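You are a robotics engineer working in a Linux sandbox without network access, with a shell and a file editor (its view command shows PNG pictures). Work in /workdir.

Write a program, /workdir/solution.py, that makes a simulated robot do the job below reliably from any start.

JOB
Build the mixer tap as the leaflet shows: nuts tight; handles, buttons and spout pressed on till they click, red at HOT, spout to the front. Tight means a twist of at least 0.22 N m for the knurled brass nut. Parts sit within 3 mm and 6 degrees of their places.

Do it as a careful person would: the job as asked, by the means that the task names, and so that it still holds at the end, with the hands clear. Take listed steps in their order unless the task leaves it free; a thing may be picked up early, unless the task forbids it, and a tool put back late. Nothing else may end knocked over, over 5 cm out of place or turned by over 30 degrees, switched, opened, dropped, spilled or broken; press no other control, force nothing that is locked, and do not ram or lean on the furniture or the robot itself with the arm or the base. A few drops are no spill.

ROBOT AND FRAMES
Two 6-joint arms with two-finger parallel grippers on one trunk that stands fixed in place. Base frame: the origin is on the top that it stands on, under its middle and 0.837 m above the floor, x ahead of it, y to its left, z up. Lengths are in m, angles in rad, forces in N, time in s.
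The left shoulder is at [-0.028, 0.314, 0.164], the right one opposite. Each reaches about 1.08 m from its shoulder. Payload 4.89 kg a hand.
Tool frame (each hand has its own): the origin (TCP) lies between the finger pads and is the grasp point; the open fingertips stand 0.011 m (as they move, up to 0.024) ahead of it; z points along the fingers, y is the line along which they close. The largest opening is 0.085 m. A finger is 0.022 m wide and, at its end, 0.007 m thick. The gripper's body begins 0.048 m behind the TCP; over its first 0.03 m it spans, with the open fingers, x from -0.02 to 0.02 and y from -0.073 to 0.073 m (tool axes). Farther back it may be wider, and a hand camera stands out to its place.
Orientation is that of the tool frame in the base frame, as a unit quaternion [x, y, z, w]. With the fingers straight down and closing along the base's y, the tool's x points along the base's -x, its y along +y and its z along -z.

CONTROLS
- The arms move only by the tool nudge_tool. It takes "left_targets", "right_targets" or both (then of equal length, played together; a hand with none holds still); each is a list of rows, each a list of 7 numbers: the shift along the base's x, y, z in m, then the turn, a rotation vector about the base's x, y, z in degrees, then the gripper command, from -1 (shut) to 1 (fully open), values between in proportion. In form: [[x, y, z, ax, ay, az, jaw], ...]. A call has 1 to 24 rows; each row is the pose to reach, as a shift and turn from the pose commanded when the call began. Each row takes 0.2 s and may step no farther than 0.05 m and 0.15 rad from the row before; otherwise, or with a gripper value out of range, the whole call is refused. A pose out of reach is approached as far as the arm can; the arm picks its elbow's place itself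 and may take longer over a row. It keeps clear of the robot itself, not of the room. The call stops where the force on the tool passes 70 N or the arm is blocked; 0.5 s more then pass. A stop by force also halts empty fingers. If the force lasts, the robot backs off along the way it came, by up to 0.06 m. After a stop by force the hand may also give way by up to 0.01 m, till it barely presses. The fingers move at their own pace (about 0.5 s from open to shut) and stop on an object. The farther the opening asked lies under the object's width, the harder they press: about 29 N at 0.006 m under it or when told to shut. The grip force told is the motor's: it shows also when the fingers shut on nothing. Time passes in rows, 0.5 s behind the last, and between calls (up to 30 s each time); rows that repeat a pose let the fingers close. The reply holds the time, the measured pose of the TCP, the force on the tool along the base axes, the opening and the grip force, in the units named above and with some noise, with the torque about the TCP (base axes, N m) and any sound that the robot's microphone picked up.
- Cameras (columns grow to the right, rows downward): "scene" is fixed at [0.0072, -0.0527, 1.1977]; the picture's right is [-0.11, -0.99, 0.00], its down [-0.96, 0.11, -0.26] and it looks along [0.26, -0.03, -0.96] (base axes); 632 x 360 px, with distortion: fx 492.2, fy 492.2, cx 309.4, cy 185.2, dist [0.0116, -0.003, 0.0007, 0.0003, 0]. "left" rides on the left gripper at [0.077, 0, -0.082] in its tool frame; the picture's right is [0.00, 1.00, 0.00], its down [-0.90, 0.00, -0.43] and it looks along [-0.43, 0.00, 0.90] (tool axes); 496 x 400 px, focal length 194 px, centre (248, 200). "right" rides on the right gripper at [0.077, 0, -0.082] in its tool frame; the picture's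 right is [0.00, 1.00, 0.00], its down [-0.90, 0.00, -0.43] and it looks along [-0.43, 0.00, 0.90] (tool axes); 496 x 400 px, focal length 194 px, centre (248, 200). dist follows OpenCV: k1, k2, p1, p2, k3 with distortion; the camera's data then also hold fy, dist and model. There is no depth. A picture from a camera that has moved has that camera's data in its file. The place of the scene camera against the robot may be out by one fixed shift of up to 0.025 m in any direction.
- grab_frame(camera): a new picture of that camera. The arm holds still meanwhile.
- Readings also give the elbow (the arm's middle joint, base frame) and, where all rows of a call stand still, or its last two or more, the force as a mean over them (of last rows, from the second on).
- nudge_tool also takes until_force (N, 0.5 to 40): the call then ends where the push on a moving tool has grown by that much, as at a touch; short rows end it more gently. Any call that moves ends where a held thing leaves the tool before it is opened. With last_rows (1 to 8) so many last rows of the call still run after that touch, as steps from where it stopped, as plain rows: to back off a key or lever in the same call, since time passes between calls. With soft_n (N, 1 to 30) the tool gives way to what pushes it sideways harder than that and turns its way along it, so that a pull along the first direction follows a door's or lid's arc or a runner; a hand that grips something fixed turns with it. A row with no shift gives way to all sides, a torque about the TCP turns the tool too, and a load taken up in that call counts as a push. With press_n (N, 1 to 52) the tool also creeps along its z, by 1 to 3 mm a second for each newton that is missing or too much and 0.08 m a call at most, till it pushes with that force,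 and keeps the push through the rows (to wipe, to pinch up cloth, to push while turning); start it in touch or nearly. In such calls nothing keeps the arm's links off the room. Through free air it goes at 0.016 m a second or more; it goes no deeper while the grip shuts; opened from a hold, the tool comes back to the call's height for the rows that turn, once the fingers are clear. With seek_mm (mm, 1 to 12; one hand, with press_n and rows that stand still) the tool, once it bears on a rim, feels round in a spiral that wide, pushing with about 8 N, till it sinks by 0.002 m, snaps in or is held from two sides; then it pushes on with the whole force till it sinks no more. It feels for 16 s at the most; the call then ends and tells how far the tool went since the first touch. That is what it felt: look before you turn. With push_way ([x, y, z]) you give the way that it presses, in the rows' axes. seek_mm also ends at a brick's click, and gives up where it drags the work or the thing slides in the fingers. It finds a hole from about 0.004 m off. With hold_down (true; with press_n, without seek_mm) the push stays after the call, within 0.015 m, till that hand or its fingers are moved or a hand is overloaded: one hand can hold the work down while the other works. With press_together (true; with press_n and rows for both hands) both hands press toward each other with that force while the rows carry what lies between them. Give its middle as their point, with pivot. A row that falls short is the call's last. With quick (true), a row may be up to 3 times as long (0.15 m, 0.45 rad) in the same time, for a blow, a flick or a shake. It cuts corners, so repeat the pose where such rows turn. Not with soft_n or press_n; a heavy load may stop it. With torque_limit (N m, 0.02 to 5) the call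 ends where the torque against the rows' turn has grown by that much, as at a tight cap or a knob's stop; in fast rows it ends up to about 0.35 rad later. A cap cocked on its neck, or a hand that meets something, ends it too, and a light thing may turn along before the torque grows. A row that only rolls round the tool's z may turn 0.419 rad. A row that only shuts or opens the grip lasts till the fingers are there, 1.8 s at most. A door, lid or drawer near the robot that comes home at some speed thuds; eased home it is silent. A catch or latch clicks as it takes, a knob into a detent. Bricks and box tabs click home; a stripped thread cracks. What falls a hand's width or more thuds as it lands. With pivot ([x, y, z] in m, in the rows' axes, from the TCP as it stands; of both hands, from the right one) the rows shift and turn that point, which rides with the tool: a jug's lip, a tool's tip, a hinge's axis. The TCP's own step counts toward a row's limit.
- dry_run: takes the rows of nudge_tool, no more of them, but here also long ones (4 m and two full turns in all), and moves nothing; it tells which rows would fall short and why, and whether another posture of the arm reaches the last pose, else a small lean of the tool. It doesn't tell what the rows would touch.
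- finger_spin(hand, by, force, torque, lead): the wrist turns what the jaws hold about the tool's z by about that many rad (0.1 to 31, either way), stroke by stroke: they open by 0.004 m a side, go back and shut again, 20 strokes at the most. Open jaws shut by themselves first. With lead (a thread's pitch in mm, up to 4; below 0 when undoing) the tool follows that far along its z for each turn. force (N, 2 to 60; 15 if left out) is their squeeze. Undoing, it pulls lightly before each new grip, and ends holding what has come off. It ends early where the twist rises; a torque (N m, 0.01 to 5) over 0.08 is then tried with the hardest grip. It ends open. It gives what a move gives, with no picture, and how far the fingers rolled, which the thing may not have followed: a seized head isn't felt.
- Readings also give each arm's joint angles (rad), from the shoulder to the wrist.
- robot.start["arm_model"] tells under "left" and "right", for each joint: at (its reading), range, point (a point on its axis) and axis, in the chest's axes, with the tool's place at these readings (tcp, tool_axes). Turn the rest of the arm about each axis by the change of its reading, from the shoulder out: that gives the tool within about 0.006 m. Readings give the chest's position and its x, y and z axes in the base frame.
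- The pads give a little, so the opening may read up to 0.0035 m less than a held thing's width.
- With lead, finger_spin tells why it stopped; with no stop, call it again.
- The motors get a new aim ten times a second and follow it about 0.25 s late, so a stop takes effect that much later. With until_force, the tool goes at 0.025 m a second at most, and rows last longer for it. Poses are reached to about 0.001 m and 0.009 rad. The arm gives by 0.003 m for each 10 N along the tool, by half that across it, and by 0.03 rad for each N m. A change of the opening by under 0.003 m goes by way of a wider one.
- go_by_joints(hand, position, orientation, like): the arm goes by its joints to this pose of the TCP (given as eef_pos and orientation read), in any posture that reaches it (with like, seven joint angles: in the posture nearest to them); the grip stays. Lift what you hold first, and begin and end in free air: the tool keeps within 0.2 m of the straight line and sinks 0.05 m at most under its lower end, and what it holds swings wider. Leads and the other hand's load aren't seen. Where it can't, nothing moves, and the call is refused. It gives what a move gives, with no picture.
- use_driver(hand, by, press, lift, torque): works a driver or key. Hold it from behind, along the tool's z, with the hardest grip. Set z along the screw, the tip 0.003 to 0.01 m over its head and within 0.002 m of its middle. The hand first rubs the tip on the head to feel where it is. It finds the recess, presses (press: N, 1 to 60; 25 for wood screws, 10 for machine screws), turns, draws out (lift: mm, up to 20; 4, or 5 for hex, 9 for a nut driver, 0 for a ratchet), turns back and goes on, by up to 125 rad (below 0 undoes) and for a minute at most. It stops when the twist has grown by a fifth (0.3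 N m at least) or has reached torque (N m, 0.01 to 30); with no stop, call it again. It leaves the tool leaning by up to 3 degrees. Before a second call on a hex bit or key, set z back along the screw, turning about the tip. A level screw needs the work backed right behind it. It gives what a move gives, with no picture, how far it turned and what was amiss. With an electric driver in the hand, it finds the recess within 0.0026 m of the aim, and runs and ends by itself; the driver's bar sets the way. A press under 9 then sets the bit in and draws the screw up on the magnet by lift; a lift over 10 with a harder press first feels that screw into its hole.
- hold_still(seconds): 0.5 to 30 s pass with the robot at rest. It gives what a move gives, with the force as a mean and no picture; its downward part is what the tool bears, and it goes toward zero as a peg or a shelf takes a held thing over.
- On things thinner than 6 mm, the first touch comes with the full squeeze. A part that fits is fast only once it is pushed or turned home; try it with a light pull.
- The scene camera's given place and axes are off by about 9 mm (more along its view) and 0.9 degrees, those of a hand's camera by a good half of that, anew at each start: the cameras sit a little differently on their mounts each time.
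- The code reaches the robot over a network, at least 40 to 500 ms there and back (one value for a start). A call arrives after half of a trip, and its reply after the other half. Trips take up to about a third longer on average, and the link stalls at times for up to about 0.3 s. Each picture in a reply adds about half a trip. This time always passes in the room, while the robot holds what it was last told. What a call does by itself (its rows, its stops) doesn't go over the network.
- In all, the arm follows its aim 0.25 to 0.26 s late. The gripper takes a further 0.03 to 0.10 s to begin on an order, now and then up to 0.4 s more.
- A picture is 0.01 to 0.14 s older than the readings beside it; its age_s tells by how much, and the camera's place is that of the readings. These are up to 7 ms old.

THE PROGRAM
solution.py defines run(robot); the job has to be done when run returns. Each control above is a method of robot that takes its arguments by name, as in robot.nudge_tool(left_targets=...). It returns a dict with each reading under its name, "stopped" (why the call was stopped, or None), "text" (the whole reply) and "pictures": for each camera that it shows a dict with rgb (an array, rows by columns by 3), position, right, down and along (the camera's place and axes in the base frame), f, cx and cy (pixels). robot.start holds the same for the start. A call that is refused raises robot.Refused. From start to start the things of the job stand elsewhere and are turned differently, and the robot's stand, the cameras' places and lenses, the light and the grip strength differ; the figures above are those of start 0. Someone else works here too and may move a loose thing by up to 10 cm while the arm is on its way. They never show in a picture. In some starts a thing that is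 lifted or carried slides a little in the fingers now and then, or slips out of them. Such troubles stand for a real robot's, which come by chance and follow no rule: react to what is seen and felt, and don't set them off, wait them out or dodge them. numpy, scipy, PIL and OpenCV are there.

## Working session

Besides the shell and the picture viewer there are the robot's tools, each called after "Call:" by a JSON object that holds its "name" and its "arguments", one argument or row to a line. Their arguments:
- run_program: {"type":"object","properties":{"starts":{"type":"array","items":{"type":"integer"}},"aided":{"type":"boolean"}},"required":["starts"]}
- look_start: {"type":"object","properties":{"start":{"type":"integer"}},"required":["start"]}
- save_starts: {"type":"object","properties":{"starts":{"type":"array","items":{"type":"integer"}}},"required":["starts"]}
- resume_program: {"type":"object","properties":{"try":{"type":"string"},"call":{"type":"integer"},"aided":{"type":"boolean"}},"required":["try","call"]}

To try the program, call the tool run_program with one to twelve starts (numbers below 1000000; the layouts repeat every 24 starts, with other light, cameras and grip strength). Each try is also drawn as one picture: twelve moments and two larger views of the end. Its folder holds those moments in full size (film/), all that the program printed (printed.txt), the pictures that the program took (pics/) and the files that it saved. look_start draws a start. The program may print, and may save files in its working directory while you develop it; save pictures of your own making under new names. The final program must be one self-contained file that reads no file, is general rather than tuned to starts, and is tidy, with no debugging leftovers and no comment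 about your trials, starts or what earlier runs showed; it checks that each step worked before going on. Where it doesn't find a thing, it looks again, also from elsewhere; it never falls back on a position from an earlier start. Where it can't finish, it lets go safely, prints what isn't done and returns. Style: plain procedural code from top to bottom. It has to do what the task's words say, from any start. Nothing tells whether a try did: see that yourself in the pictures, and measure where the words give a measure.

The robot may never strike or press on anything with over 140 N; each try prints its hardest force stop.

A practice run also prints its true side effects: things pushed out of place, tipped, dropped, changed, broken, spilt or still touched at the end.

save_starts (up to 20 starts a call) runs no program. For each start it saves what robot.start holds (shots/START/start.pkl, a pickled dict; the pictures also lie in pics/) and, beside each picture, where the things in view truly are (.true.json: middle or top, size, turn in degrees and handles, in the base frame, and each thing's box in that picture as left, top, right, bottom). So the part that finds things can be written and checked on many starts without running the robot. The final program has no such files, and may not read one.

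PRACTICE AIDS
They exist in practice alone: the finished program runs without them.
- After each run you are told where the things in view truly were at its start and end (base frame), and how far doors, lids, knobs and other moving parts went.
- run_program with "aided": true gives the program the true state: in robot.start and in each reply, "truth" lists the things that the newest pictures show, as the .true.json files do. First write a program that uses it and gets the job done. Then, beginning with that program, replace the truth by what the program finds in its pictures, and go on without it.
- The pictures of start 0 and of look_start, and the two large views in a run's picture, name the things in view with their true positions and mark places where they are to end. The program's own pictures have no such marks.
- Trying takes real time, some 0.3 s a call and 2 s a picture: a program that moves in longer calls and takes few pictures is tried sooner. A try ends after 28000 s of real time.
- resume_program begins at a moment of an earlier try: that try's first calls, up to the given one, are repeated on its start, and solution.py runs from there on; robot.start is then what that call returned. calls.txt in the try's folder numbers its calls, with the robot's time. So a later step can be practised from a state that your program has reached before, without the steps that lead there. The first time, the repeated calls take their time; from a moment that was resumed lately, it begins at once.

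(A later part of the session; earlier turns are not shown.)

```bash
cd /workdir && cat src/k_steps.py; cat devtail.py build.sh
```

```text
# ---------------------------------------------------------------- taking and setting down

def look_closer(hand, plan):
    """The part as the hand sees it from over its place."""
    view, others = view_from(hand, plan.tcp, plan.tool), without(things(), plan.part)
    hinges = [] if is_round(plan.part) and tilt_of(plan.part.axes) < 0.1 else [UP]
    (part,), score = fit([view], slide([view], [plan.part], [EX, EY], 0.004, others), [EX, EY], hinges, others)
    now.loose = without(now.loose, plan.part)
    if score < 0.85 * LEAST_LIKENESS[part.kind][0] or colour_match([view], part) < 0.15 * LEAST_LIKENESS[part.kind][1]:
        now.lost_at = middle_of(part)
        raise Trouble(f"the {part.kind} is not where it was")
    now.loose.append(part)
    return part


def take(plan):
    hand, width = plan.hand, GRIPS[plan.part.kind][0]
    now.jaw[hand] = plan.opening
    part = look_closer(hand, plan)
    spin = part.axes @ plan.part.axes.T
    plan.tcp, plan.tool = part.origin + spin @ (plan.tcp - plan.part.origin), spin @ plan.tool
    now.plan, now.lost_at = plan, middle_of(part)
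    straight(hand, level(plan.tcp) + now.aim[hand][0] * UP, plan.tool)
    come_down(hand, plan.tcp, plan.tool)
    set_jaw(hand, 0)
    if not -0.0045 < width_of(hand) - width < 0.0035:
        let_go(hand, plan.opening)
        raise Trouble(f"the fingers did not get the {part.kind}")
    tcp, tool = pose_of(hand)
    load = shifted(part, -tool.T @ tcp, tool.T)
    load = shifted(load, np.zeros(3), turn(turn_between(load.axes, plan.tool.T @ part.axes) * [1, 0, 1]), tip_reach(width) * UP)
    now.loose, now.load, now.lost_at = without(now.loose, part), shifted(load, -load.origin * EY), None
    straight(hand, now.aim[hand][0] + 0.02 * UP, step=0.005)


def let_go(hand, opening):
    now.load = None
    set_jaw(hand, opening)
    lift_clear(hand)


def tool_for(goal, tool):
    """The tool's axes, near to these, in which it holds its load as the goal stands."""
    tool = turn(np.cross(tool @ now.load.axes[:, 2], goal.axes[:, 2])) @ tool
    if not is_round(goal):
        x = goal.axes.T @ tool @ now.load.axes[:, 0]
        tool = turn(-goal.axes[:, 2] * wrap(bearing(x), np.pi / 2)) @ tool
    return tool


def refit_load(view):
    """Follows the held part where it has slid down or swung in the fingers."""
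    (held,), view.held = view.held, []
    hinges = [view.tool[:, 1], held.axes[:, 2]] * (held.kind == "spout")
    (part,), score = fit([view], slide([view], [held], [UP], 0.003), [UP], hinges, about=view.tcp + view.tool[:, 2] * 0.015)
    view.held = [part if hinges or held.origin[2] - part.origin[2] > 0.0022 else held]
    now.load = shifted(view.held[0], -view.tool.T @ view.tcp, view.tool.T)
    return score


def set_down(hand, tcp, tool):
    """Lowers the load toward this pose till it touches, and lets go."""
    go(hand, tcp, tool)
    if straight(hand, tcp + 0.012 * UP, step=0.004, until_force=3):
        home_in(hand, tcp + 0.012 * UP, tool)
        straight(hand, tcp - 0.008 * UP, step=0.0012, until_force=2.5)
    part = held_part(hand)
    now.loose.append(part)
    now.lost_at = middle_of(part)
    let_go(hand, GRIPS[part.kind][0] + 0.014)


def look_for_lost():
    """Looks round the place where something has moved or gone; if the tap or the tray does not show there, over the whole top."""
    place, now.lost_at = now.lost_at, None
    if place is not None:
        try:
            take_stock(views_round(place))
        except Trouble:
            survey()


# ---------------------------------------------------------------- the job

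HOT, MIDDLE, COLD = 1, 2, 3
STATION_NAMES = {HOT: "at HOT", MIDDLE: "in the middle", COLD: "at COLD"}
STEPS = [("seal", HOT), ("seal", MIDDLE), ("seal", COLD), ("cartridge", HOT), ("cartridge", COLD), ("riser", MIDDLE),
         ("nut", HOT), ("nut", COLD), ("nut", MIDDLE), ("cover", HOT), ("cover", COLD), ("handle", HOT), ("handle", COLD),
         ("red button", HOT), ("blue button", COLD), ("spring", MIDDLE), ("collar", MIDDLE), ("spout", MIDDLE)]
# For each kind, heights of its foot (mm): under which it has passed all rims, where the fingers let go, where it ends; and the push (N).
SEATS = {kind: np.array(measures) * [MM, MM, MM, 1] for kind, measures in {
    "seal": (58.7, 55.5, 42, 0), "cartridge": (52, 48, 48, 14), "riser": (52, 48, 48, 14), "nut": (56, 53, 48.5, 5),
    "cover": (50, 46, 46, 5), "handle": (88, 82, 82, 10), "red button": (109, 105, 105, 10), "blue button": (109, 105, 105, 10),
    "spring": (67.7, 63.5, 63.5, 0), "collar": (127.7, 123.5, 123.5, 0), "spout": (144, 134, 134, 12)}.items()}
# The least likeness of a fitted part's edges and of its colour.
SEATED_LIKENESS = {"cartridge": (0.52, 0.3), "riser": (0.5, 0.1), "nut": (0.58, 0.45), "cover": (0.35, 0.25), "handle": (0.27, 0.2),
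                   "red button": (0.5, 0.15), "blue button": (0.5, 0.15), "spring": (0.36, 0.1), "collar": (0.42, 0.1), "spout": (0.33, 0.2)}
CLICKING = ("handle", "red button", "blue button", "spout")
ASIDES = np.vstack([ring(0.0011, 0, 7)[np.arange(7) * 3 % 7], ring(0.0023, 0, 11)[np.arange(11) * 4 % 11]])
THREAD_PITCH, TIGHT, AMPLY_TIGHT = 0.0015, 0.22, 0.29


def seat_of(kind, station, height):
    axes = now.tap[0].axes @ turn(UP * -np.pi / 2 * (kind == "spout"))
    return thing(kind, level(now.tap[station].origin) + height * UP, axes)


def fitted(kind, station):
    return next((part for part in stack_under(now.tap[station].origin) if part.kind == kind), None)


def fetch(kind, station):
    """Takes up a part of this kind in a grip that it can be fitted from, setting it down elsewhere first if need be."""
    for _ in range(4):
        if not loose(kind):
            survey()
        direct = [part for part in loose(kind) if tilt_of(part.axes) < 4 * DEG or kind == "spout"]
        seat = seat_of(kind, station, SEATS[kind][1])
        plan = max(filter(None, (plan_move(part, seat) for part in direct)), key=lambda plan: plan.merit, default=None)
        if plan:
            return take(plan)
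        plan = next(filter(None, map(plan_relay, loose(kind))), None)
        if not plan:
            break
        take(plan)
        tool = tool_for(plan.goal, plan.last_tool)
        set_down(plan.hand, plan.goal.origin - tool @ now.load.origin, tool)
        look_for_lost()
    now.loose = [part for part in now.loose if part.kind != kind]
    raise Trouble(f"no {kind} can be got hold of")


def sight_tap(view):
    if not refit_tap([view]):
        now.lost_at = now.tap[0].origin
        raise Trouble("the tap is not where it was")


def guide_at(view, station):
    """The part at a station whose axis the next one has to follow, as this view shows it."""
    guide = fitted("riser", station) or fitted("cartridge", station) or now.tap[station]
    others = without(now.tap, guide)
    if guide.kind == "riser":
        (seen,), score = fit([view], [guide], [], [EX, EY], others, (3, 1.5, 1, 0.7), guide.origin)
    elif fitted("nut", station):
        return now.tap[station]
    else:
        (seen,), score = fit([view], [guide], [EX, EY], [], others)
    return seen if score > 0.35 else guide


def sight_station(hand, tool, station):
    """Looks past the load at its station, and gives the part there that is to guide it."""
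    place = now.tap[station].origin
    foot = level(place) + (top_over(place) + 0.02) * UP - 0.03 * unit(level(tool[:, 0]))
    view = view_from(hand, foot - tool @ now.load.origin, tool)
    refit_load(view)
    sight_tap(view)
    return guide_at(view, station)


def lower_onto(hand, tool, guide, station):
    """Lowers the load along its guide till it has passed all rims. Where it bears on one, it is lifted and tried a little to the side."""
    kind, socket = now.load.kind, level(now.tap[station].origin)
    passed, seated, _, push = SEATS[kind]

    def tcp_at(height):
        along = guide.origin + guide.axes[:, 2] * (height - guide.origin[2])
        return ((along + socket + height * UP) / 2 if kind == "nut" and height < 0.075 else along) - tool @ now.load.origin

    go(hand, tcp_at(top_over(socket)), tool)
    come_down(hand, tcp_at(top_over(socket) + 0.003), tool)
    lowest, centre, aside, asides = 1.0, np.zeros(3), np.zeros(3), list(ASIDES)
    for _ in range(24):
        if straight(hand, tcp_at(seated - 0.005) + centre + aside, tool, step=0.0012, until_force=3.5) and kind not in CLICKING:
            raise Trouble(f"the {kind} met no seat")
        if push and not now.clicked:
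            press(hand, push)
        height, force = held_part(hand).origin[2], force_on(hand)
        if height < passed or now.clicked:
            return
        if height < lowest - 0.002:
            lowest, centre, aside, asides = height, centre + aside, np.zeros(3), list(ASIDES)
        if force[2] < 2 and length(level(force)) > 1.8:
            centre += 0.0006 * unit(level(force))
        elif force[2] > push / 2 or not push:
            if not asides:
                break
            aside = asides.pop(0)
            lifted = level(now.aim[hand][0]) + tcp_at(height + 0.003) * UP
            play(hand, [(lifted, tool)] + [(tcp_at(height + 0.003) + centre + aside, tool)] * 2)
    raise Trouble(f"the {kind} does not go down to its seat")


def is_fast(hand):
    """Whether the part in the fingers stays put under a light pull."""
    rest = now.aim[hand][0]
    fast = not straight(hand, rest + 0.0035 * UP, step=0.0004, until_force=2.5)
    straight(hand, rest)
    return fast


def press_home(hand, opening):
    """Presses the load on till it clicks or holds, and stays on when the fingers open."""
    for push in (6, 14, 22, 22):
        press(hand, push)
        ease_off(hand)
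        if push == 6 and now.clicked:
            now.clicked = is_fast(hand) and now.clicked
        if now.clicked or push > 20 and is_fast(hand):
            now.clicked = True
            set_jaw(hand, opening)
            if now.clicked:
                return
            set_jaw(hand, 0)
            if is_fast(hand):
                return
    raise Trouble(f"the {now.load.kind} does not click on")


def fit_part(kind, station):
    if not now.load:
        fetch(kind, station)
    hand, opening = now.busy, GRIPS[kind][0] + RELEASE
    guide = sight_station(hand, now.plan.last_tool, station)
    seat, now.clicked = seat_of(kind, station, SEATS[kind][1 if kind == "nut" else 2]), False
    lower_onto(hand, tool_for(seat, now.plan.last_tool), guide, station)
    if kind in CLICKING:
        press_home(hand, opening)
    else:
        ease_off(hand)
    now.tap.append(seat)
    let_go(hand, opening)


def seal_shows(views, seal):
    """Whether a seal's colour shows in the part of its socket's bore that the views see."""
    points, reds = level(seal.origin) + ring(0.0065, 0.048, 24), []
    for view in views:
        at_rim = points + (view.place - points) * 0.008 / (view.place[2] - 0.048)
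        shown = in_sight(view, points) & (length(level(at_rim - seal.origin)) < 0.0097)
        reds += list((sample(view.planes, project(view, points)[None])[0] - now.tint[view.hand])[shown, 1])
    return len(reds) > 3 and np.median(reds) > 0.6


def shows_seated(views, kind, station):
    refit_tap(views)
    part = fitted(kind, station)
    if kind == "seal":
        return seal_shows(views, part)
    others, (edges, colour) = without(now.tap, part), SEATED_LIKENESS[kind]
    (seen,), score = fit(views, slide(views, [part], [UP], 0.003, others), [UP], [], others)
    return score > edges and abs(seen.origin[2] - part.origin[2]) < 0.0028 and colour_match(views, seen) > colour


def check_seated(kind, station, views):
    """Looks whether a fitted part is in its place; if it does not show there and turns up elsewhere, it counts as loose again."""
    if shows_seated(views, kind, station):
        return
    views = views_round(now.tap[station].origin + top_over(now.tap[station].origin) * UP)
    if not views or shows_seated(views, kind, station):
        return
    part = fitted(kind, station)
    now.tap = without(now.tap, part)
    take_stock(views)
    if missing(kind):
        survey()
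    if not missing(kind):
        raise Trouble(f"the {kind} has not stayed in its place")
    print(f"The {kind} {STATION_NAMES[station]} was felt to seat, but does not show well.")
    now.tap.append(seat_of(kind, station, part.origin[2]))


def twist_on(hand, axis):
    """The torque about the upright through this point with which the fingers turn clockwise."""
    return now.reading[hand + "_torque"][2] + np.cross(pose_of(hand)[0] - axis, force_on(hand))[2]


def tighten(station):
    """Runs the nut down stroke by stroke, then twists it a little at a time till it bears the twist asked for."""
    hand, tcps, tools = plan_turning(fitted("nut", station))
    width, sweep, sink = GRIPS["nut"][0], (len(tcps) - 1) * 10 * DEG, THREAD_PITCH / (2 * np.pi)
    now.jaw[hand] = width + RELEASE
    sight_tap(view_from(hand, fitted("nut", station).origin + tcps[0], tools[0]))
    nut = fitted("nut", station)
    foot, turned, twists = nut.origin.copy(), 0.0, []
    come_down(hand, foot + tcps[0], tools[0])

    def arc(start, end, step, sink=0.0):
        angles = np.linspace(start, end, int(np.ceil(abs(end - start) / step)) + 1)
        return [(foot + turn(-UP * angle) @ tcps[0] - UP * sink * (angle - start), turn(-UP * angle) @ tools[0]) for angle in angles[1:]]

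    def stroke(snug):
        """Grips, turns, lets go and turns back. Gives the angle turned and the most twist that the nut bore at rest."""
        now.jaw[hand], most = 0.0, 0.0
        if snug:
            stay(hand, 2)
            for pose in arc(0, min(sweep, 44 * DEG), 4 * DEG):
                if most < AMPLY_TIGHT:
                    play(hand, [pose] * 3)
                    most = max(most, twist_on(hand, foot))
        else:
            play(hand, [now.aim[hand]] + arc(0, sweep, 7.6 * DEG, sink), torque_limit=0.15)
        angle, force, held = -turn_between(tools[0], pose_of(hand)[1])[2], level(force_on(hand)), width_of(hand)
        foot[:] += force * 0.0001 * (length(force) > 4) - UP * sink * angle * (foot[2] > SEATS["nut"][2])
        nut.origin[2], now.jaw[hand] = foot[2], width + RELEASE
        play(hand, [now.aim[hand]] + arc(angle, 0, 14 * DEG) + [(foot + tcps[0], tools[0])], quick=True)
        if abs(held - width) > 0.004:
            raise Trouble("the fingers did not get the nut")
        return angle, most

    snug = False
    while max(twists, default=0) < (AMPLY_TIGHT if len(twists) < 4 else TIGHT + 0.02):
        if turned > 12 * np.pi or len(twists) > 7:
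            raise Trouble("the nut does not get tight")
        angle, twist = stroke(snug)
        turned, twists = turned + max(angle, 0.3), twists + [twist] * bool(twist > 0.12)
        snug = twist > 0.12 if snug else angle < sweep - 6 * DEG
    nut.origin[2] = SEATS["nut"][2]
    lift_clear(hand)


# ---- development only
import pickle, time as _time
np.set_printoptions(precision=4, suppress=True, linewidth=200)
_D = dict(n=0, score=0, calls=0, t0=_time.time())
def log(*a):
    with open('log.txt', 'a') as f: print('[%d %.0fs]' % (_D['calls'], now.reading['clock']), *a, file=f)
_call = call; _LIMIT = 1900
_T = Trouble
class Trouble(Exception):
    def __init__(s, *a): Exception.__init__(s, *a); log('TROUBLE', *a)
def call(name, **kw):
    if now.reading['clock'] > _LIMIT: raise SystemError('time is up')
    r = _call(name, **kw); _D['calls'] += 1; _D['last'] = r
    h = kw.get('hand') or kw.get('camera') or ('left' if 'left_targets' in kw else 'right')
    if name == 'grab_frame' or kw.get('seconds') == 0.5: return r
    opt = {k: v for k, v in kw.items() if not k.endswith('_targets')}
    extra = {k: str(v)[:260] for k, v in r.items() if not k.startswith(('left_', 'right_', 'chest', 'head ', 'left joints', 'right joints')) and k not in ('text', 'clock', 'truth', 'pictures') and v is not None}
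    extra = {k: v for k, v in extra.items() if not k.startswith('stopped in')}
    if 'stopped' in extra: extra['stopped'] = extra['stopped'].replace("the force on the tool changed by as much as was asked; the commanded pose now lies on the row's line, as far along as the tool got", 'touch')
    if 'reach' in r['text'] or name == 'dry_run': extra['text'] = ' | '.join(l for l in r['text'].split('\n') if 'reach' in l)[:300]
    R = now.reading
    log('   .', name[:5], h, len(kw.get(h + '_targets', [])), opt or '', np.round(np.array(R[h + '_eef_pos']) * 1000, 1), 'F', R[h + '_wrist_force'], 'w', R[h + '_grip_width'], ('foot %s' % _mm(held_part(h).origin - min((level(p.origin) for p in now.tap[1:4]), key=lambda o: length(o - held_part(h).origin))) if now.load and ('until_force' in kw or 'press_n' in kw) else ''), 'T %.2f' % R[h + '_torque'][2] if _D.get('tight') else '', extra or '')
    return r
_take_view = take_view
def take_view(hand):
    v = _take_view(hand); r = _D['last']; _D['n'] += 1
    d = dict(r['pictures'][hand]); d['truth'] = r.get('truth'); d['read'] = {k: x for k, x in now.reading.items() if k not in ('pictures', 'truth')}
    d['mount'] = now.mount.get(hand); d['robot'] = v.robot; d['held'] = [(p.kind, p.origin, p.axes) for p in v.held]
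    d['tint'] = dict(now.tint); d['leaflet'] = now.leaflet; d['ntap'] = len(now.tap); d['mounts'] = dict(now.mount)
    d['things'] = [(p.kind, p.origin, p.axes) for p in things()]
    v.name = f"s{_D['n']:03d}_{hand}"; v.truth = d['truth']
    pickle.dump(d, open(v.name + '.pkl', 'wb')); log('   view', v.name)
    return v
_KIND={'orange seal':'seal','valve cartridge':'cartridge','bell cover':'cover','riser pipe':'riser','coil spring':'spring','black collar':'collar','knurled brass nut':'nut','cross handle':'handle','swan neck':'spout','mixer body':'plate'}
def _mm(v): return np.round(np.array(v) / MM, 1)
def _truth(p):
    T = [t for t in _D.get('truth') or [] if _KIND.get(t['name'], t['name']) == p.kind]
    if not T: return ''
    t = min(T, key=lambda t: length(middle_of(p) - t['centre']))
    return 'TRUTH-est %s tilt %s yaw %s' % (_mm(t['centre'] - middle_of(p)), t['tilt'], t['yaw'])
def _wrap(name, before=None, after=None):
    f = globals()[name]
    def g(*a, **k):
        m = before(*a, **k) if before else None
        r = f(*a, **k)
        if after: after(r, m, *a, **k)
        return r
    globals()[name] = g
_wrap('check_seated', after=lambda r, m, k, s, v: log('PLACED', k, _truth(fitted(k, s))))
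_wrap('shows_seated', after=lambda r, m, v, k, s: log('shows_seated', r, k, len(v), 'score %.2f' % _D['score'], 'dz %.1f' % ((_D['fit'][0].origin[2] - fitted(k, s).origin[2]) / MM), 'col %.2f' % _D.get('col', 0)))
_wrap('is_fast', before=lambda h: now.clicked, after=lambda r, m, h: log('is_fast', r, 'clicked', m, now.clicked))
_wrap('press_home', before=lambda h, o: log('press_home'))
_wrap('twist_on', after=lambda r, m, h, a: log('   twist %.2f' % r))
_wrap('set_down', before=lambda h, t, o: log('SET DOWN', now.load.kind, _mm(t)))
_wrap('take_view', after=lambda r, m, h: _D.update(truth=r.truth))
_wrap('fit_part', before=lambda k, s: log('=====', k, s))
_wrap('tighten', before=lambda s: (_D.update(tight=1), log('===== tighten', s)), after=lambda r, m, s: _D.update(tight=0))
_wrap('views_round', before=lambda p: log('LOOK ROUND', _mm(p)))
_wrap('survey', before=lambda: log('SURVEY'), after=lambda r, m: log('mount', now.mount))
_wrap('take_stock', after=lambda r, m, v: log('stock', [(p.kind, *np.round(middle_of(p) / MM).astype(int).tolist(), int(tilt_of(p.axes) / DEG)) for p in now.loose + now.tap[:1]], 'missing', [k for k in RESTS if missing(k)]))
_wrap('take', before=lambda p: log('plan', p.part.kind, p.hand, 'lean %.0f' % (p.grip[0] / DEG), p.grip[1:], 'room %.1f' % (p.room / MM), 'open %.0f' % (p.opening / MM), 'tilt %.0f' % (tilt_of(p.part.axes) / DEG), _mm(p.part.origin), '->', _mm(p.goal.origin)), after=lambda r, m, p: log('load', _mm(now.load.origin), now.load.axes[:, 2]))
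_wrap('fit', after=lambda r, m, *a, **k: _D.update(score=r[1], fit=r[0]))
_wrap('colour_match', after=lambda r, m, v, p: _D.update(col=r) or len(v) == 1 and log('  colour %.2f score %.2f' % (r, _D['score']), p.kind))
_wrap('look_closer', after=lambda r, m, h, p: log('closer', _mm(r.origin - p.part.origin), _truth(r)))
_wrap('refit_load', before=lambda v: now.load, after=lambda r, m, v: log('refit_load score %.2f' % r, _mm(now.load.origin - m.origin), 'turn', np.round(turn_between(m.axes, now.load.axes) / DEG, 1), _truth(v.held[0])))
_wrap('refit_tap', before=lambda v: now.tap[0], after=lambda r, m, v: log('refit_tap %.2f' % _D['score'], _mm(now.tap[0].origin - m.origin), '%.2f' % (turn_between(m.axes, now.tap[0].axes)[2] / DEG)))
_wrap('guide_at', after=lambda r, m, v, s: log('guide %.2f' % _D['score'], r.kind, 'top-socket', _mm(level(r.origin + r.axes[:, 2] * r.shape.height - now.tap[s].origin)), _truth(r), 'sealshows %s' % seal_shows([v], now.tap[s]) if r.kind == 'socket' and not fitted('nut', s) else ''))
_wrap('lower_onto', after=lambda r, m, h, t, g, s: log('seated foot', _mm(held_part(h).origin - level(now.tap[s].origin)), 'clicked', now.clicked))
_wrap('plan_turning', after=lambda r, m, n: log('turning', r[0], 'lean %.0f' % (np.arcsin(-r[2][0][2, 0]) / DEG), len(r[1]) * 10 - 10))
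_run = run
def run(robot):
    import traceback
    try: _run(robot); log('END')
    except Exception: log(traceback.format_exc()); print('CRASH')
#!/bin/bash
# ./build.sh [dev]
cat src/[a-z]_*.py > solution.py
if [ "$1" = dev ]; then cat devtail.py >> solution.py; fi
python3 -m py_compile solution.py && wc -l solution.py
```

```bash
cd /workdir; cat rest.py flow.py fake.py par.sh t14.py sub.py; cat sm.sh tl.sh ev.sh; ls runs | tail -20; ls runs/035 | head -20; df -h . | tail -1
```

```text
# restore(view file): the program's state as it was when that view was taken
from dev import *
def restore(f, nviews=1):
    d=os.path.dirname(f); fs=sorted(glob.glob(d+'/s[0-9]*.pkl')); k=fs.index(f)
    vs=[loadview(g) for g in fs[k-nviews+1:k+1]]; p=load(f)
    class R: start=vs[-1].read
    begin(R); T=vs[-1].things; now.tray=T[0]
    n=1+p['ntap'] if 'ntap' in p else 1+max(i for i,t in enumerate(T) if i>0 and (t.kind in('plate','socket') or t.origin[2]>0.04 and min(length(level(t.origin-s.origin)) for s in T[2:5])<0.004 and all(u.kind in('plate','socket') or u.origin[2]>0.04 for u in T[1:i])))
    now.tap,now.loose=T[1:n],T[n:]; now.busy=vs[-1].hand
    S=p if 'tint' in p else load(f"cache/state_{d.split('start')[1]}.pk")
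    now.tint={h:np.array(t,np.float32) for h,t in S['tint'].items()}; now.leaflet=tuple(np.array(x) for x in S['leaflet'])
    now.mount[now.busy]=p['mount']; now.mount.update(p.get('mounts',{})); now.jaw={h:width_of(h) for h in HANDS}
    return vs
def views_of(run,start): return sorted(glob.glob(f'runs/{run}_start{start}/s[0-9]*.pkl'))
def logof(run,start): return open(f'runs/{run}_start{start}/log.txt').read().split('\n')
def view_at(run,start,t):
    """file of the last view taken at or before clock t"""
    r=None
    for l in logof(run,start):
        m=re.match(r'\[\d+ (\d+)s\]    view (s\d+_\w+)',l)
        if m and int(m.group(1))<=t: r=m.group(2)
    return f'runs/{run}_start{start}/{r}.pkl'
KIND={'orange seal':'seal','valve cartridge':'cartridge','bell cover':'cover','riser pipe':'riser','coil spring':'spring','black collar':'collar','knurled brass nut':'nut','cross handle':'handle','swan neck':'spout','mixer body':'plate','blue parts board':'tray'}
def truths(vs,kind):
    T={}
    for v in vs:
        for t in v.truth or []:
            if KIND.get(t['name'],t['name'])==kind: T[tuple(np.round(t['centre'],2))]=([int(round(x*1000)) for x in t['centre']],t['tilt'],t['yaw'])
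    return list(T.values())
def show(vs,centre,parts=(),half=50,size=260,text=''):
    return [zoom(v,centre,np.vstack([np.zeros((0,3))]+[outline(v,[p])[0] for p in parts]),half=half,size=size,text=text) for v in vs]
# whole flow on a kinematic stand-in with stubbed vision:  python3 flow.py "range(0,14)"
import sys,pickle,time,glob,os
G={}; exec(compile(open('solution.py').read(),'solution.py','exec'),G); globals().update({k:v for k,v in G.items() if k!='__name__'})
RUNS=sorted(glob.glob('runs/02[56]_*')); load=lambda f:pickle.load(open(f,'rb'))
class Fake:
    Refused=KeyboardInterrupt
    def __init__(s,start): s.r={k:v for k,v in start.items() if k not in('pictures','truth')}; s.start=dict(s.r); s.t=0; s.calls=0; s.turn=0; s.w=0
    def grab_frame(s,camera):
        tcp,tool=pose_of(camera); A=tool@np.array([[0,1,0],[-.9,0,-.43],[-.43,0,.9]]).T
        return dict(pictures={camera:dict(rgb=np.zeros((400,496,3),np.uint8),right=A[:,0],down=A[:,1],along=A[:,2],position=tcp+tool@[.077,0,-.082],f=193.5,cx=248,cy=200)})
    def hold_still(s,seconds): s.t+=seconds; s.calls+=1; return s.r
    def nudge_tool(s,**kw):
        h='left' if 'left_targets' in kw else 'right'; rows=np.array(kw[h+'_targets']); assert len(rows)<=24
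        d=np.diff(np.vstack([np.zeros(7),rows]),axis=0); assert length(d[:,:3]).max()<=0.05 and length(d[:,3:6]).max()*DEG<=(0.45 if 'quick' in kw else 0.15),(length(d[:,:3]).max(),length(d[:,3:6]).max()*DEG)
        s.r=dict(s.r); s.r['stopped']=None; s.r['heard']=None; s.r['text']=''; s.r[h+'_torque']=[0,0,0.3*(s.turn>1080)]; row=rows[-1].copy()
        if 'torque_limit' in kw:
            s.turn+=abs(row[5])
            if s.turn>1080: row=rows[0].copy(); s.r['stopped']='torque'; s.r[h+'_torque']=[0,0,kw['torque_limit']]
        p=np.array(s.r[h+'_eef_pos'])+row[:3]; R=turn(row[3:6]*DEG)@Rotation.from_quat(s.r[h+'_orientation']).as_matrix()
        if now.load and kw.get('until_force',9)<=3.5 and row[2]<0:
            f=p+R@now.load.origin; z=SEATS[now.load.kind][1] if stack_under(f) else -1
            if f[2]<z: p[2]+=z-f[2]; s.r['stopped']='touch'; s.r['heard']='snap'
        if kw.get('until_force')==2.5 and row[2]>0: s.r['stopped']='touch'
        q=joints_for(h,p,R); assert not np.isnan(q[0]),(p,R)
        s.r[h+'_eef_pos']=p; s.r[h+'_orientation']=Rotation.from_matrix(R).as_quat(); s.r[h+'_joint angles']=np.insert(q,2,0)
        w=(rows[-1,6]+1)/2*0.085; s.r[h+'_grip_width']=w if w>0.001 else s.w
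        s.t+=0.7+(max(len(rows)*.2,length(rows[-1,:3])/0.025) if 'until_force' in kw else len(rows)*.2); s.calls+=1; s.r['clock']=s.t; return s.r
G['fit']=lambda v,p,*a,**k:(p,0.8); G['slide']=lambda v,p,*a,**k:p; G['sureness']=lambda *a:1.3; G['take_stock']=lambda v:None
G['colour_match']=lambda *a:0.8
G['pickle']=SimpleNamespace(dump=lambda *a:0); G['open']=lambda f,m:open(f'/tmp/flow{os.getpid()}.txt' if f=='log.txt' else '/dev/null',m)
_t,_n=G['take'],G['tighten']
def tk(p): F.w=GRIPS[p.part.kind][0]; _t(p)
def tn(s): F.w=0.035; F.turn=0; _n(s)
G['shows_seated']=lambda *a:True; G['seal_shows']=lambda *a:True
G['take'],G['tighten']=tk,tn
for i in eval(sys.argv[1]):
    X=load(f'cache/things{i}.pk'); n=int(RUNS[i].split('start')[1])%24; F=Fake(load(f'shots/{n}/start.pkl')); t0=time.time()
    def sv():
        if now.tap: return
        G['look_over']('right'); G['look_over']('left'); now.leaflet=X[-1]; P=[thing(*x) for x in X[:-1]]; now.tray,now.tap,now.loose=P[0],P[1:5],P[5:]
    G['survey']=sv; lf=f'/tmp/flow{os.getpid()}.txt'; open(lf,'w'); G['run'](F); L=open(lf).read(); os.rename(lf,f'/tmp/flow_{i}.txt')
    print(i,n,'sim %d calls %d cpu %d'%(F.t,F.calls,time.time()-t0),len(now.tap)-4,[l[-70:] for l in L.split('\n') if 'TROUBLE' in l][:6],L[L.index('Traceback'):][-(500 if i<2 else 100):] if 'Traceback' in L else '',flush=True)
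from dev import *
class Fake:
    """kinematic stand-in"""
    def __init__(s,start):
        s.r={k:v for k,v in start.items() if k not in('pictures','truth')}; s.start=dict(s.r); s.t=0; s.calls=0; s.trace=[]
    def nudge_tool(s,**kw):
        h='left' if 'left_targets' in kw else 'right'; rows=np.array(kw[h+'_targets']); assert len(rows)<=24
        d=np.diff(np.vstack([np.zeros(7),rows]),axis=0); assert length(d[:,:3]).max()<=0.05 and length(d[:,3:6]).max()*DEG<=0.15,(length(d[:,:3]).max(),length(d[:,3:6]).max()*DEG)
        p=np.array(s.r[h+'_eef_pos'])+rows[-1,:3]; R=turn(rows[-1,3:6]*DEG)@Rotation.from_quat(s.r[h+'_orientation']).as_matrix()
        q=joints_for(h,p,R); assert not np.isnan(q[0]),(p,R)
        s.r=dict(s.r); s.r[h+'_eef_pos']=p; s.r[h+'_orientation']=Rotation.from_matrix(R).as_quat(); s.r[h+'_joint angles']=np.insert(q,2,0); s.r['stopped']=None
        s.r[h+'_grip_width']=max((rows[-1,6]+1)/2*0.085,now.held_width if now.load else 0)
        s.t+=0.5+(max(len(rows)*.2,length(rows[-1,:3])/0.025) if 'until_force' in kw else len(rows)*.2); s.calls+=1; s.r['clock']=s.t; return s.r
#!/bin/bash
# ./par.sh script N
export OMP_NUM_THREADS=1 OPENBLAS_NUM_THREADS=1
python3 $1 "range(0,$2,2)" $3 > /tmp/a.txt 2>&1 & python3 $1 "range(1,$2,2)" $3 > /tmp/b.txt 2>&1; wait; cat /tmp/a.txt /tmp/b.txt
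from t12 import *
COUNT=dict(seal=3,nut=3,cartridge=2,handle=2,cover=2)
for i in (eval(sys.argv[1]) if len(sys.argv)<3 else [j for j in eval(sys.argv[1]) if j in eval(sys.argv[2])]):
    d=RUNS[i]; t0=time.time(); vs,T=setup(d); b=now.tap[0]; tb=[t for t in T if t['kind']=='plate'][0]; o=[]
    where = (sum(cell_worth(view) for view in vs) > 0.3) & (room_gap(CELLS + 0.01 * UP) > 0)
    for kind in RESTS:
        count=COUNT.get(kind,1); t1=time.time(); f=find_parts(vs,kind,count,where); now.loose+=f
        o.append(('%s %ds '%(kind,time.time()-t1) if time.time()-t1>4 else '')+(kind+' MISSING ' if len(f)<count else '')+''.join((lambda e:'' if e=='?' or e!='FALSE' and float(e.split()[0][1:])<1.8 and abs(eval(e.split()[2].replace('/','-')))<5 else kind+'('+e+') ')(err(p,T)) for p in f))
    pickle.dump([(p.kind,p.origin,p.axes) for p in things()]+[now.leaflet],open(f'cache/things{i}.pk','wb'))
    print(i,d[9:],'%ds'%(time.time()-t0),''.join(o),flush=True)
def sub(f,a,b,n=1):
    s=open(f).read(); assert s.count(a)>=1,(f,a); open(f,'w').write(s.replace(a,b) if n==0 else s.replace(a,b,n))
def cut(f,a,b,new):
    s=open(f).read(); i=s.index(a); j=s.index(b,i+1) if b else len(s); open(f,'w').write(s[:i]+new+s[j:])
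#!/bin/bash
# ./sm.sh run [starts] : one line per start: steps with clock, troubles
r=$1; shift; S="$@"; [ -z "$S" ] && S=$(ls -d runs/${r}_start* | sed 's/.*start//')
for s in $S; do echo -n "$s: "; awk '/=====/{k=$4 ($5~/button/?"B":""); if(k!=last){t=$2; sub(/s\]/,"",t); printf "%s@%s ", substr(k,1,5), t}; last=k} /TROUBLE/{t=$2; sub(/s\]/,"",t); $1="";$2="";$3=""; gsub(/the | of | is | was /," "); gsub(/ +/," "); printf "<%s%s> ", t, substr($0,1,26)} /SURVEY/{printf "SV "} /SET DOWN/{printf "sd "} /Error/{printf "%s ", substr($0,1,60)} /END/{printf "END %s", $2}' runs/${r}_start$s/log.txt; echo; done
#!/bin/bash
# ./tl.sh run start pattern [n] : detailed log from the last match of a pattern
f=runs/$1_start$2/log.txt; n=$(grep -n "$3" $f | ${5:-tail} -1 | cut -d: -f1)
tail -n +$n $f | grep -v 'stock\|   view' | sed -e "s/{'until_force': /{u/; s/{'stopped': 'stopped in row \([0-9]*\) ([a-z]* hand): touch'}/TOUCH\1/; s/   \. nudge//; s/  */ /g" | cut -c1-230 | head -${4:-30}
#!/bin/bash
# ./ev.sh run start t0 t1 : events between two clock times
awk -v a=$3 -v b=$4 '{t=$2; sub(/s\]/,"",t); t+=0} t>=a && t<=b && !/ \. |   view|refit_tap|mount|guide|twist/ {$1=""; print}' runs/$1_start$2/log.txt | sed 's/  */ /g; s/\[ /[/g; s/TRUTH-est/T-e/; s/^ //' | cut -c1-${5:-170} | grep -v "^[0-9]*s\] stock" 
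033_start0
033_start3
033_start4
034_start0
034_start2
034_start3
034_start4
035_start313
035_start317
035_start318
035_start319
035_start320
035_start321
035_start322
035_start324
035_start325
035_start326
035_start328
035_start329
036_start318
/dev/vda        252G  4.2G   77G   6% /ls: cannot access 'runs/035': No such file or directory
```

```bash
cd /workdir && cat dev.py; cat t12.py; ./sm.sh 035; cat runs/035_start320/printed.txt | tail -30; ls runs/035_start320 | grep -v '^s[0-9]'
```

```text
import glob,pickle,sys,time,re,os
exec(''.join(open(f).read() for f in sorted(glob.glob('src/[a-z]_*.py'))))
np.set_printoptions(suppress=True,linewidth=200,precision=2)
def load(f): return pickle.load(open(f,'rb'))
def loadview(f,mount=None,h=None):
    p=load(f); r=p['read']
    if h is None: h=min(('left','right'),key=lambda h:np.linalg.norm(np.array(r[h+'_eef_pos'])-p['position']))
    v=make_view(h,p,np.array(r[h+'_eef_pos']),Rotation.from_quat(r[h+'_orientation']).as_matrix(),r[h+'_grip_width'],p.get('robot',np.zeros((0,4)))); v.held=[thing(*x) for x in p.get('held',[])]; v.things=[thing(*x) for x in p.get('things',[])]; v.truth=p.get('truth'); v.hand=h; v.rgb=p['rgb']; v.read=r; v.name=f
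    if int(f.split('runs/')[1][:3])<32: v.given=(np.array(p['position']),Rotation.from_matrix(np.column_stack([p[k] for k in ('right','down','along')])).as_matrix()); v.place,v.axes=v.given
    if mount is None: mount=p.get('mount')
    if mount is not None: correct_view(v,np.array(mount[h] if isinstance(mount,dict) else mount))
    return v
M0={'left':[3.78,-1.43,-7.17,0.17,0.08,0.06],'right':[1.28,-6.94,6.25,0.14,-0.39,-0.24]}
M2={'left':[-3.91,-1.59,-14.57,-0.25,0.32,0.32],'right':[1.43,-5.34,14.43,-0.25,0.02,0.18]}
def V(run,n,m=M0): return loadview(glob.glob(f'runs/{run}*/s{n:03d}*')[0],m)
def zoom(v,centre,pts=(),half=50,size=380,text='',gamma=0.7):
    c=project(v,np.array(centre)); s=size/(2*half)
    im=cv2.warpAffine(v.rgb[...,::-1].copy(),np.array([[s,0,size/2-s*c[0]],[0,s,size/2-s*c[1]]]),(size,size),flags=cv2.INTER_CUBIC)
    im=(255*(im/255.)**gamma).astype(np.uint8)
    if len(pts):
      for u in (project(v,pts)-c)*s+size/2:
        if abs(u).max()<1e4: cv2.circle(im,(int(u[0]*8),int(u[1]*8)),8,(0,255,0),-1,cv2.LINE_AA,3)
    cv2.putText(im,text,(3,13),0,0.42,(0,255,255),1); return im
def sheet(ims,nc,name='v/a.png'):
    ims=list(ims)
    while len(ims)%nc: ims.append(ims[0]*0)
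    cv2.imwrite(name,np.vstack([np.hstack(ims[i:i+nc]) for i in range(0,len(ims),nc)]))
def Rz(deg): return turn(UP*deg*DEG)
from prep import *
L=load('layouts.pkl')
def setup(d):
    vs,out,T=survey(d); n=int(d.split('start')[1])%24
    for t in L[n]:
        k=KIND.get(t['name'],t['name'])
        if not any(u['kind']==k and length(np.array(u['centre'])-t['centre'])<0.012 for u in T): T.append(dict(t,kind=k))
    now.tint={h:counter_tint([v for v in vs if v.hand==h]) for h in HANDS}
    now.leaflet=leaflet_block(np.array([0.49,-0.2,0]),0.7); now.leaflet=find_leaflet(np.vstack([out[h][2] for h in HANDS])); now.loose=[]
    now.tray=find_tray(vs); now.tap=find_body(vs)
    return vs,T
def err(p,T):
    c=[t for t in T if t['kind']==p.kind]
    if not c: return '?'
    t=min(c,key=lambda t:length(middle_of(p)-t['centre'])); e=length(middle_of(p)-t['centre'])/MM
    return 'e%.1f tilt %d/%d'%(e,tilt_of(p.axes)/DEG,t['tilt']) if e<15 else 'FALSE'
313: SV seal@98 cartr@244 riser@325 nut@392 tight@444 nut@542 <564 a part slipped out finger> tight@687 nut@785 tight@859 cover@958 handl@1071 <1080 handle not where it was> <1113 handle not where it was> <1210 handle not where it was> <1256 handle not where it was> <1285 something in way hand> <1322 something in way hand> <1356 something in way hand> redB@1428 <1453 red button not where it w> END _run(robot);AttributeError: 'int' object has no attribute 'astype' 
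317: SV seal@101 cartr@247 <316 fingers did not get cartr> sd riser@469 nut@509 <532 a part slipped out finger> <583 a part slipped out finger> <751 nut does not go down to i> sd <818 fingers did not get nut> <1010 nut does not go down to i> <1132 nut does not go down to i> sd <1201 a part slipped out finger> <1368 nut does not go down to i> sd END 1392s]
318: SV seal@94 cartr@233 riser@315 nut@358 tight@409 nut@500 tight@554 nut@653 tight@724 cover@858 <937 right arm held up on its > sd handl@1050 redB@1162 <1180 something in way hand> blueB@1296 sprin@1361 <1434 spring met no seat> <1469 spring met no seat> <1512 spring met no seat> sd colla@1619 spout@1672 <1695 a part slipped out finger> <1845 spout does not go down to> END _run(robot);    if now.reading['clock'] > _LIMIT: raise SystemError('tim SystemError: time is up 
319: SV seal@92 cartr@228 riser@302 nut@341 tight@390 nut@484 tight@534 nut@630 tight@695 cover@808 handl@921 <934 something in way hand> <974 something in way hand> <1014 something in way hand> <1054 something in way hand> <1094 something in way hand> <1135 something in way hand> <1176 something in way hand> <1215 something in way hand> END 1226s]
320: SV seal@96 cartr@235 sd sd riser@469 nut@513 tight@566 nut@669 tight@718 nut@816 tight@892 cover@997 handl@1126 redB@1246 blueB@1324 sprin@1373 colla@1466 spout@1514 END 1579s]
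321: SV seal@84 cartr@210 riser@280 <308 something in way hand> <399 riser does not go down to> <408 something in way hand> sd nut@478 tight@519 nut@617 tight@659 nut@752 <777 fingers did not get nut> <787 nut not where it was> <906 nut does not go down to i> sd <939 something in way hand> <961 something in way hand> <985 something in way hand> <1008 something in way hand> <1035 something in way hand> END 1041s]
322: SV seal@94 cartr@236 riser@336 nut@399 <420 a part slipped out finger> tight@494 SV nut@701 tight@762 nut@862 tight@925 cover@1041 <1062 a part slipped out finger> <1111 a part slipped out finger> sd sd sd sd <1395 no cover can be got hold > SV sd <1549 a part slipped out finger> handl@1630 redB@1760 <1788 fingers did not get red b> blueB@1861 END _run(robot);    if now.reading['clock'] > _LIMIT: raise SystemError('tim SystemError: time is up 
324: SV seal@104 cartr@261 riser@368 nut@415 tight@471 nut@567 tight@622 nut@726 sd tight@892 cover@1019 handl@1133 redB@1276 <1307 fingers did not get red b> blueB@1395 <1489 blue button has not staye> <1489 no blue button can be got> SV <1615 no blue button can be got> SV <1748 no blue button can be got> SV <1884 no blue button can be got> SV END _run(robot);    if now.reading['clock'] > _LIMIT: raise SystemError('tim SystemError: time is up 
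325: SV seal@88 <167 a part slipped out finger> cartr@273 sd sd <436 a part slipped out finger> riser@530 SV nut@659 tight@705 nut@799 tight@850 nut@943 sd tight@1080 cover@1182 handl@1367 redB@1476 <1493 something in way hand> <1551 a part slipped out finger> blueB@1621 <1648 fingers did not get blue > <1666 fingers did not get blue > <1684 fingers did not get blue > <1695 something in way hand> <1707 something in way hand> <1718 something in way hand> <1730 something in way hand> <1742 something in way hand> END 1750s]
326: SV seal@93 cartr@230 <259 something in way hand> <268 something in way hand> <277 something in way hand> sd <414 something in way hand> riser@496 nut@539 tight@590 nut@689 tight@749 nut@849 tight@921 cover@1051 sd handl@1203 <1231 a part slipped out finger> SV <1470 fingers did not get handl> <1521 fingers did not get handl> <1570 fingers did not get handl> <1617 fingers did not get handl> <1666 fingers did not get handl> <1716 fingers did not get handl> <1767 fingers did not get handl> <1815 fingers did not get handl> END 1821s]
328: SV seal@89 cartr@218 riser@296 nut@334 tight@379 nut@476 tight@519 nut@625 <776 nut does not go down to i> <915 nut does not go down to i> tight@1020 cover@1150 handl@1269 redB@1370 <1387 something in way hand> blueB@1495 sd sprin@1638 sd colla@1805 spout@1872 SV END _run(robot);    if now.reading['clock'] > _LIMIT: raise SystemError('tim SystemError: time is up 
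329: SV seal@87 cartr@217 riser@297 nut@344 <471 nut does not go down to i> tight@500 nut@593 <612 a part slipped out finger> tight@684 nut@773 tight@858 cover@967 handl@1081 <1156 a part slipped out finger> <1224 fingers did not get handl> <1270 fingers did not get handl> <1312 fingers did not get handl> <1384 fingers did not get handl> <1427 fingers did not get handl> <1497 fingers did not get handl> <1520 no handle can be got hold> END 1558s]
The tap is built.
calls.txt
film
film.png
log.txt
pics
printed.txt
solution.py
```

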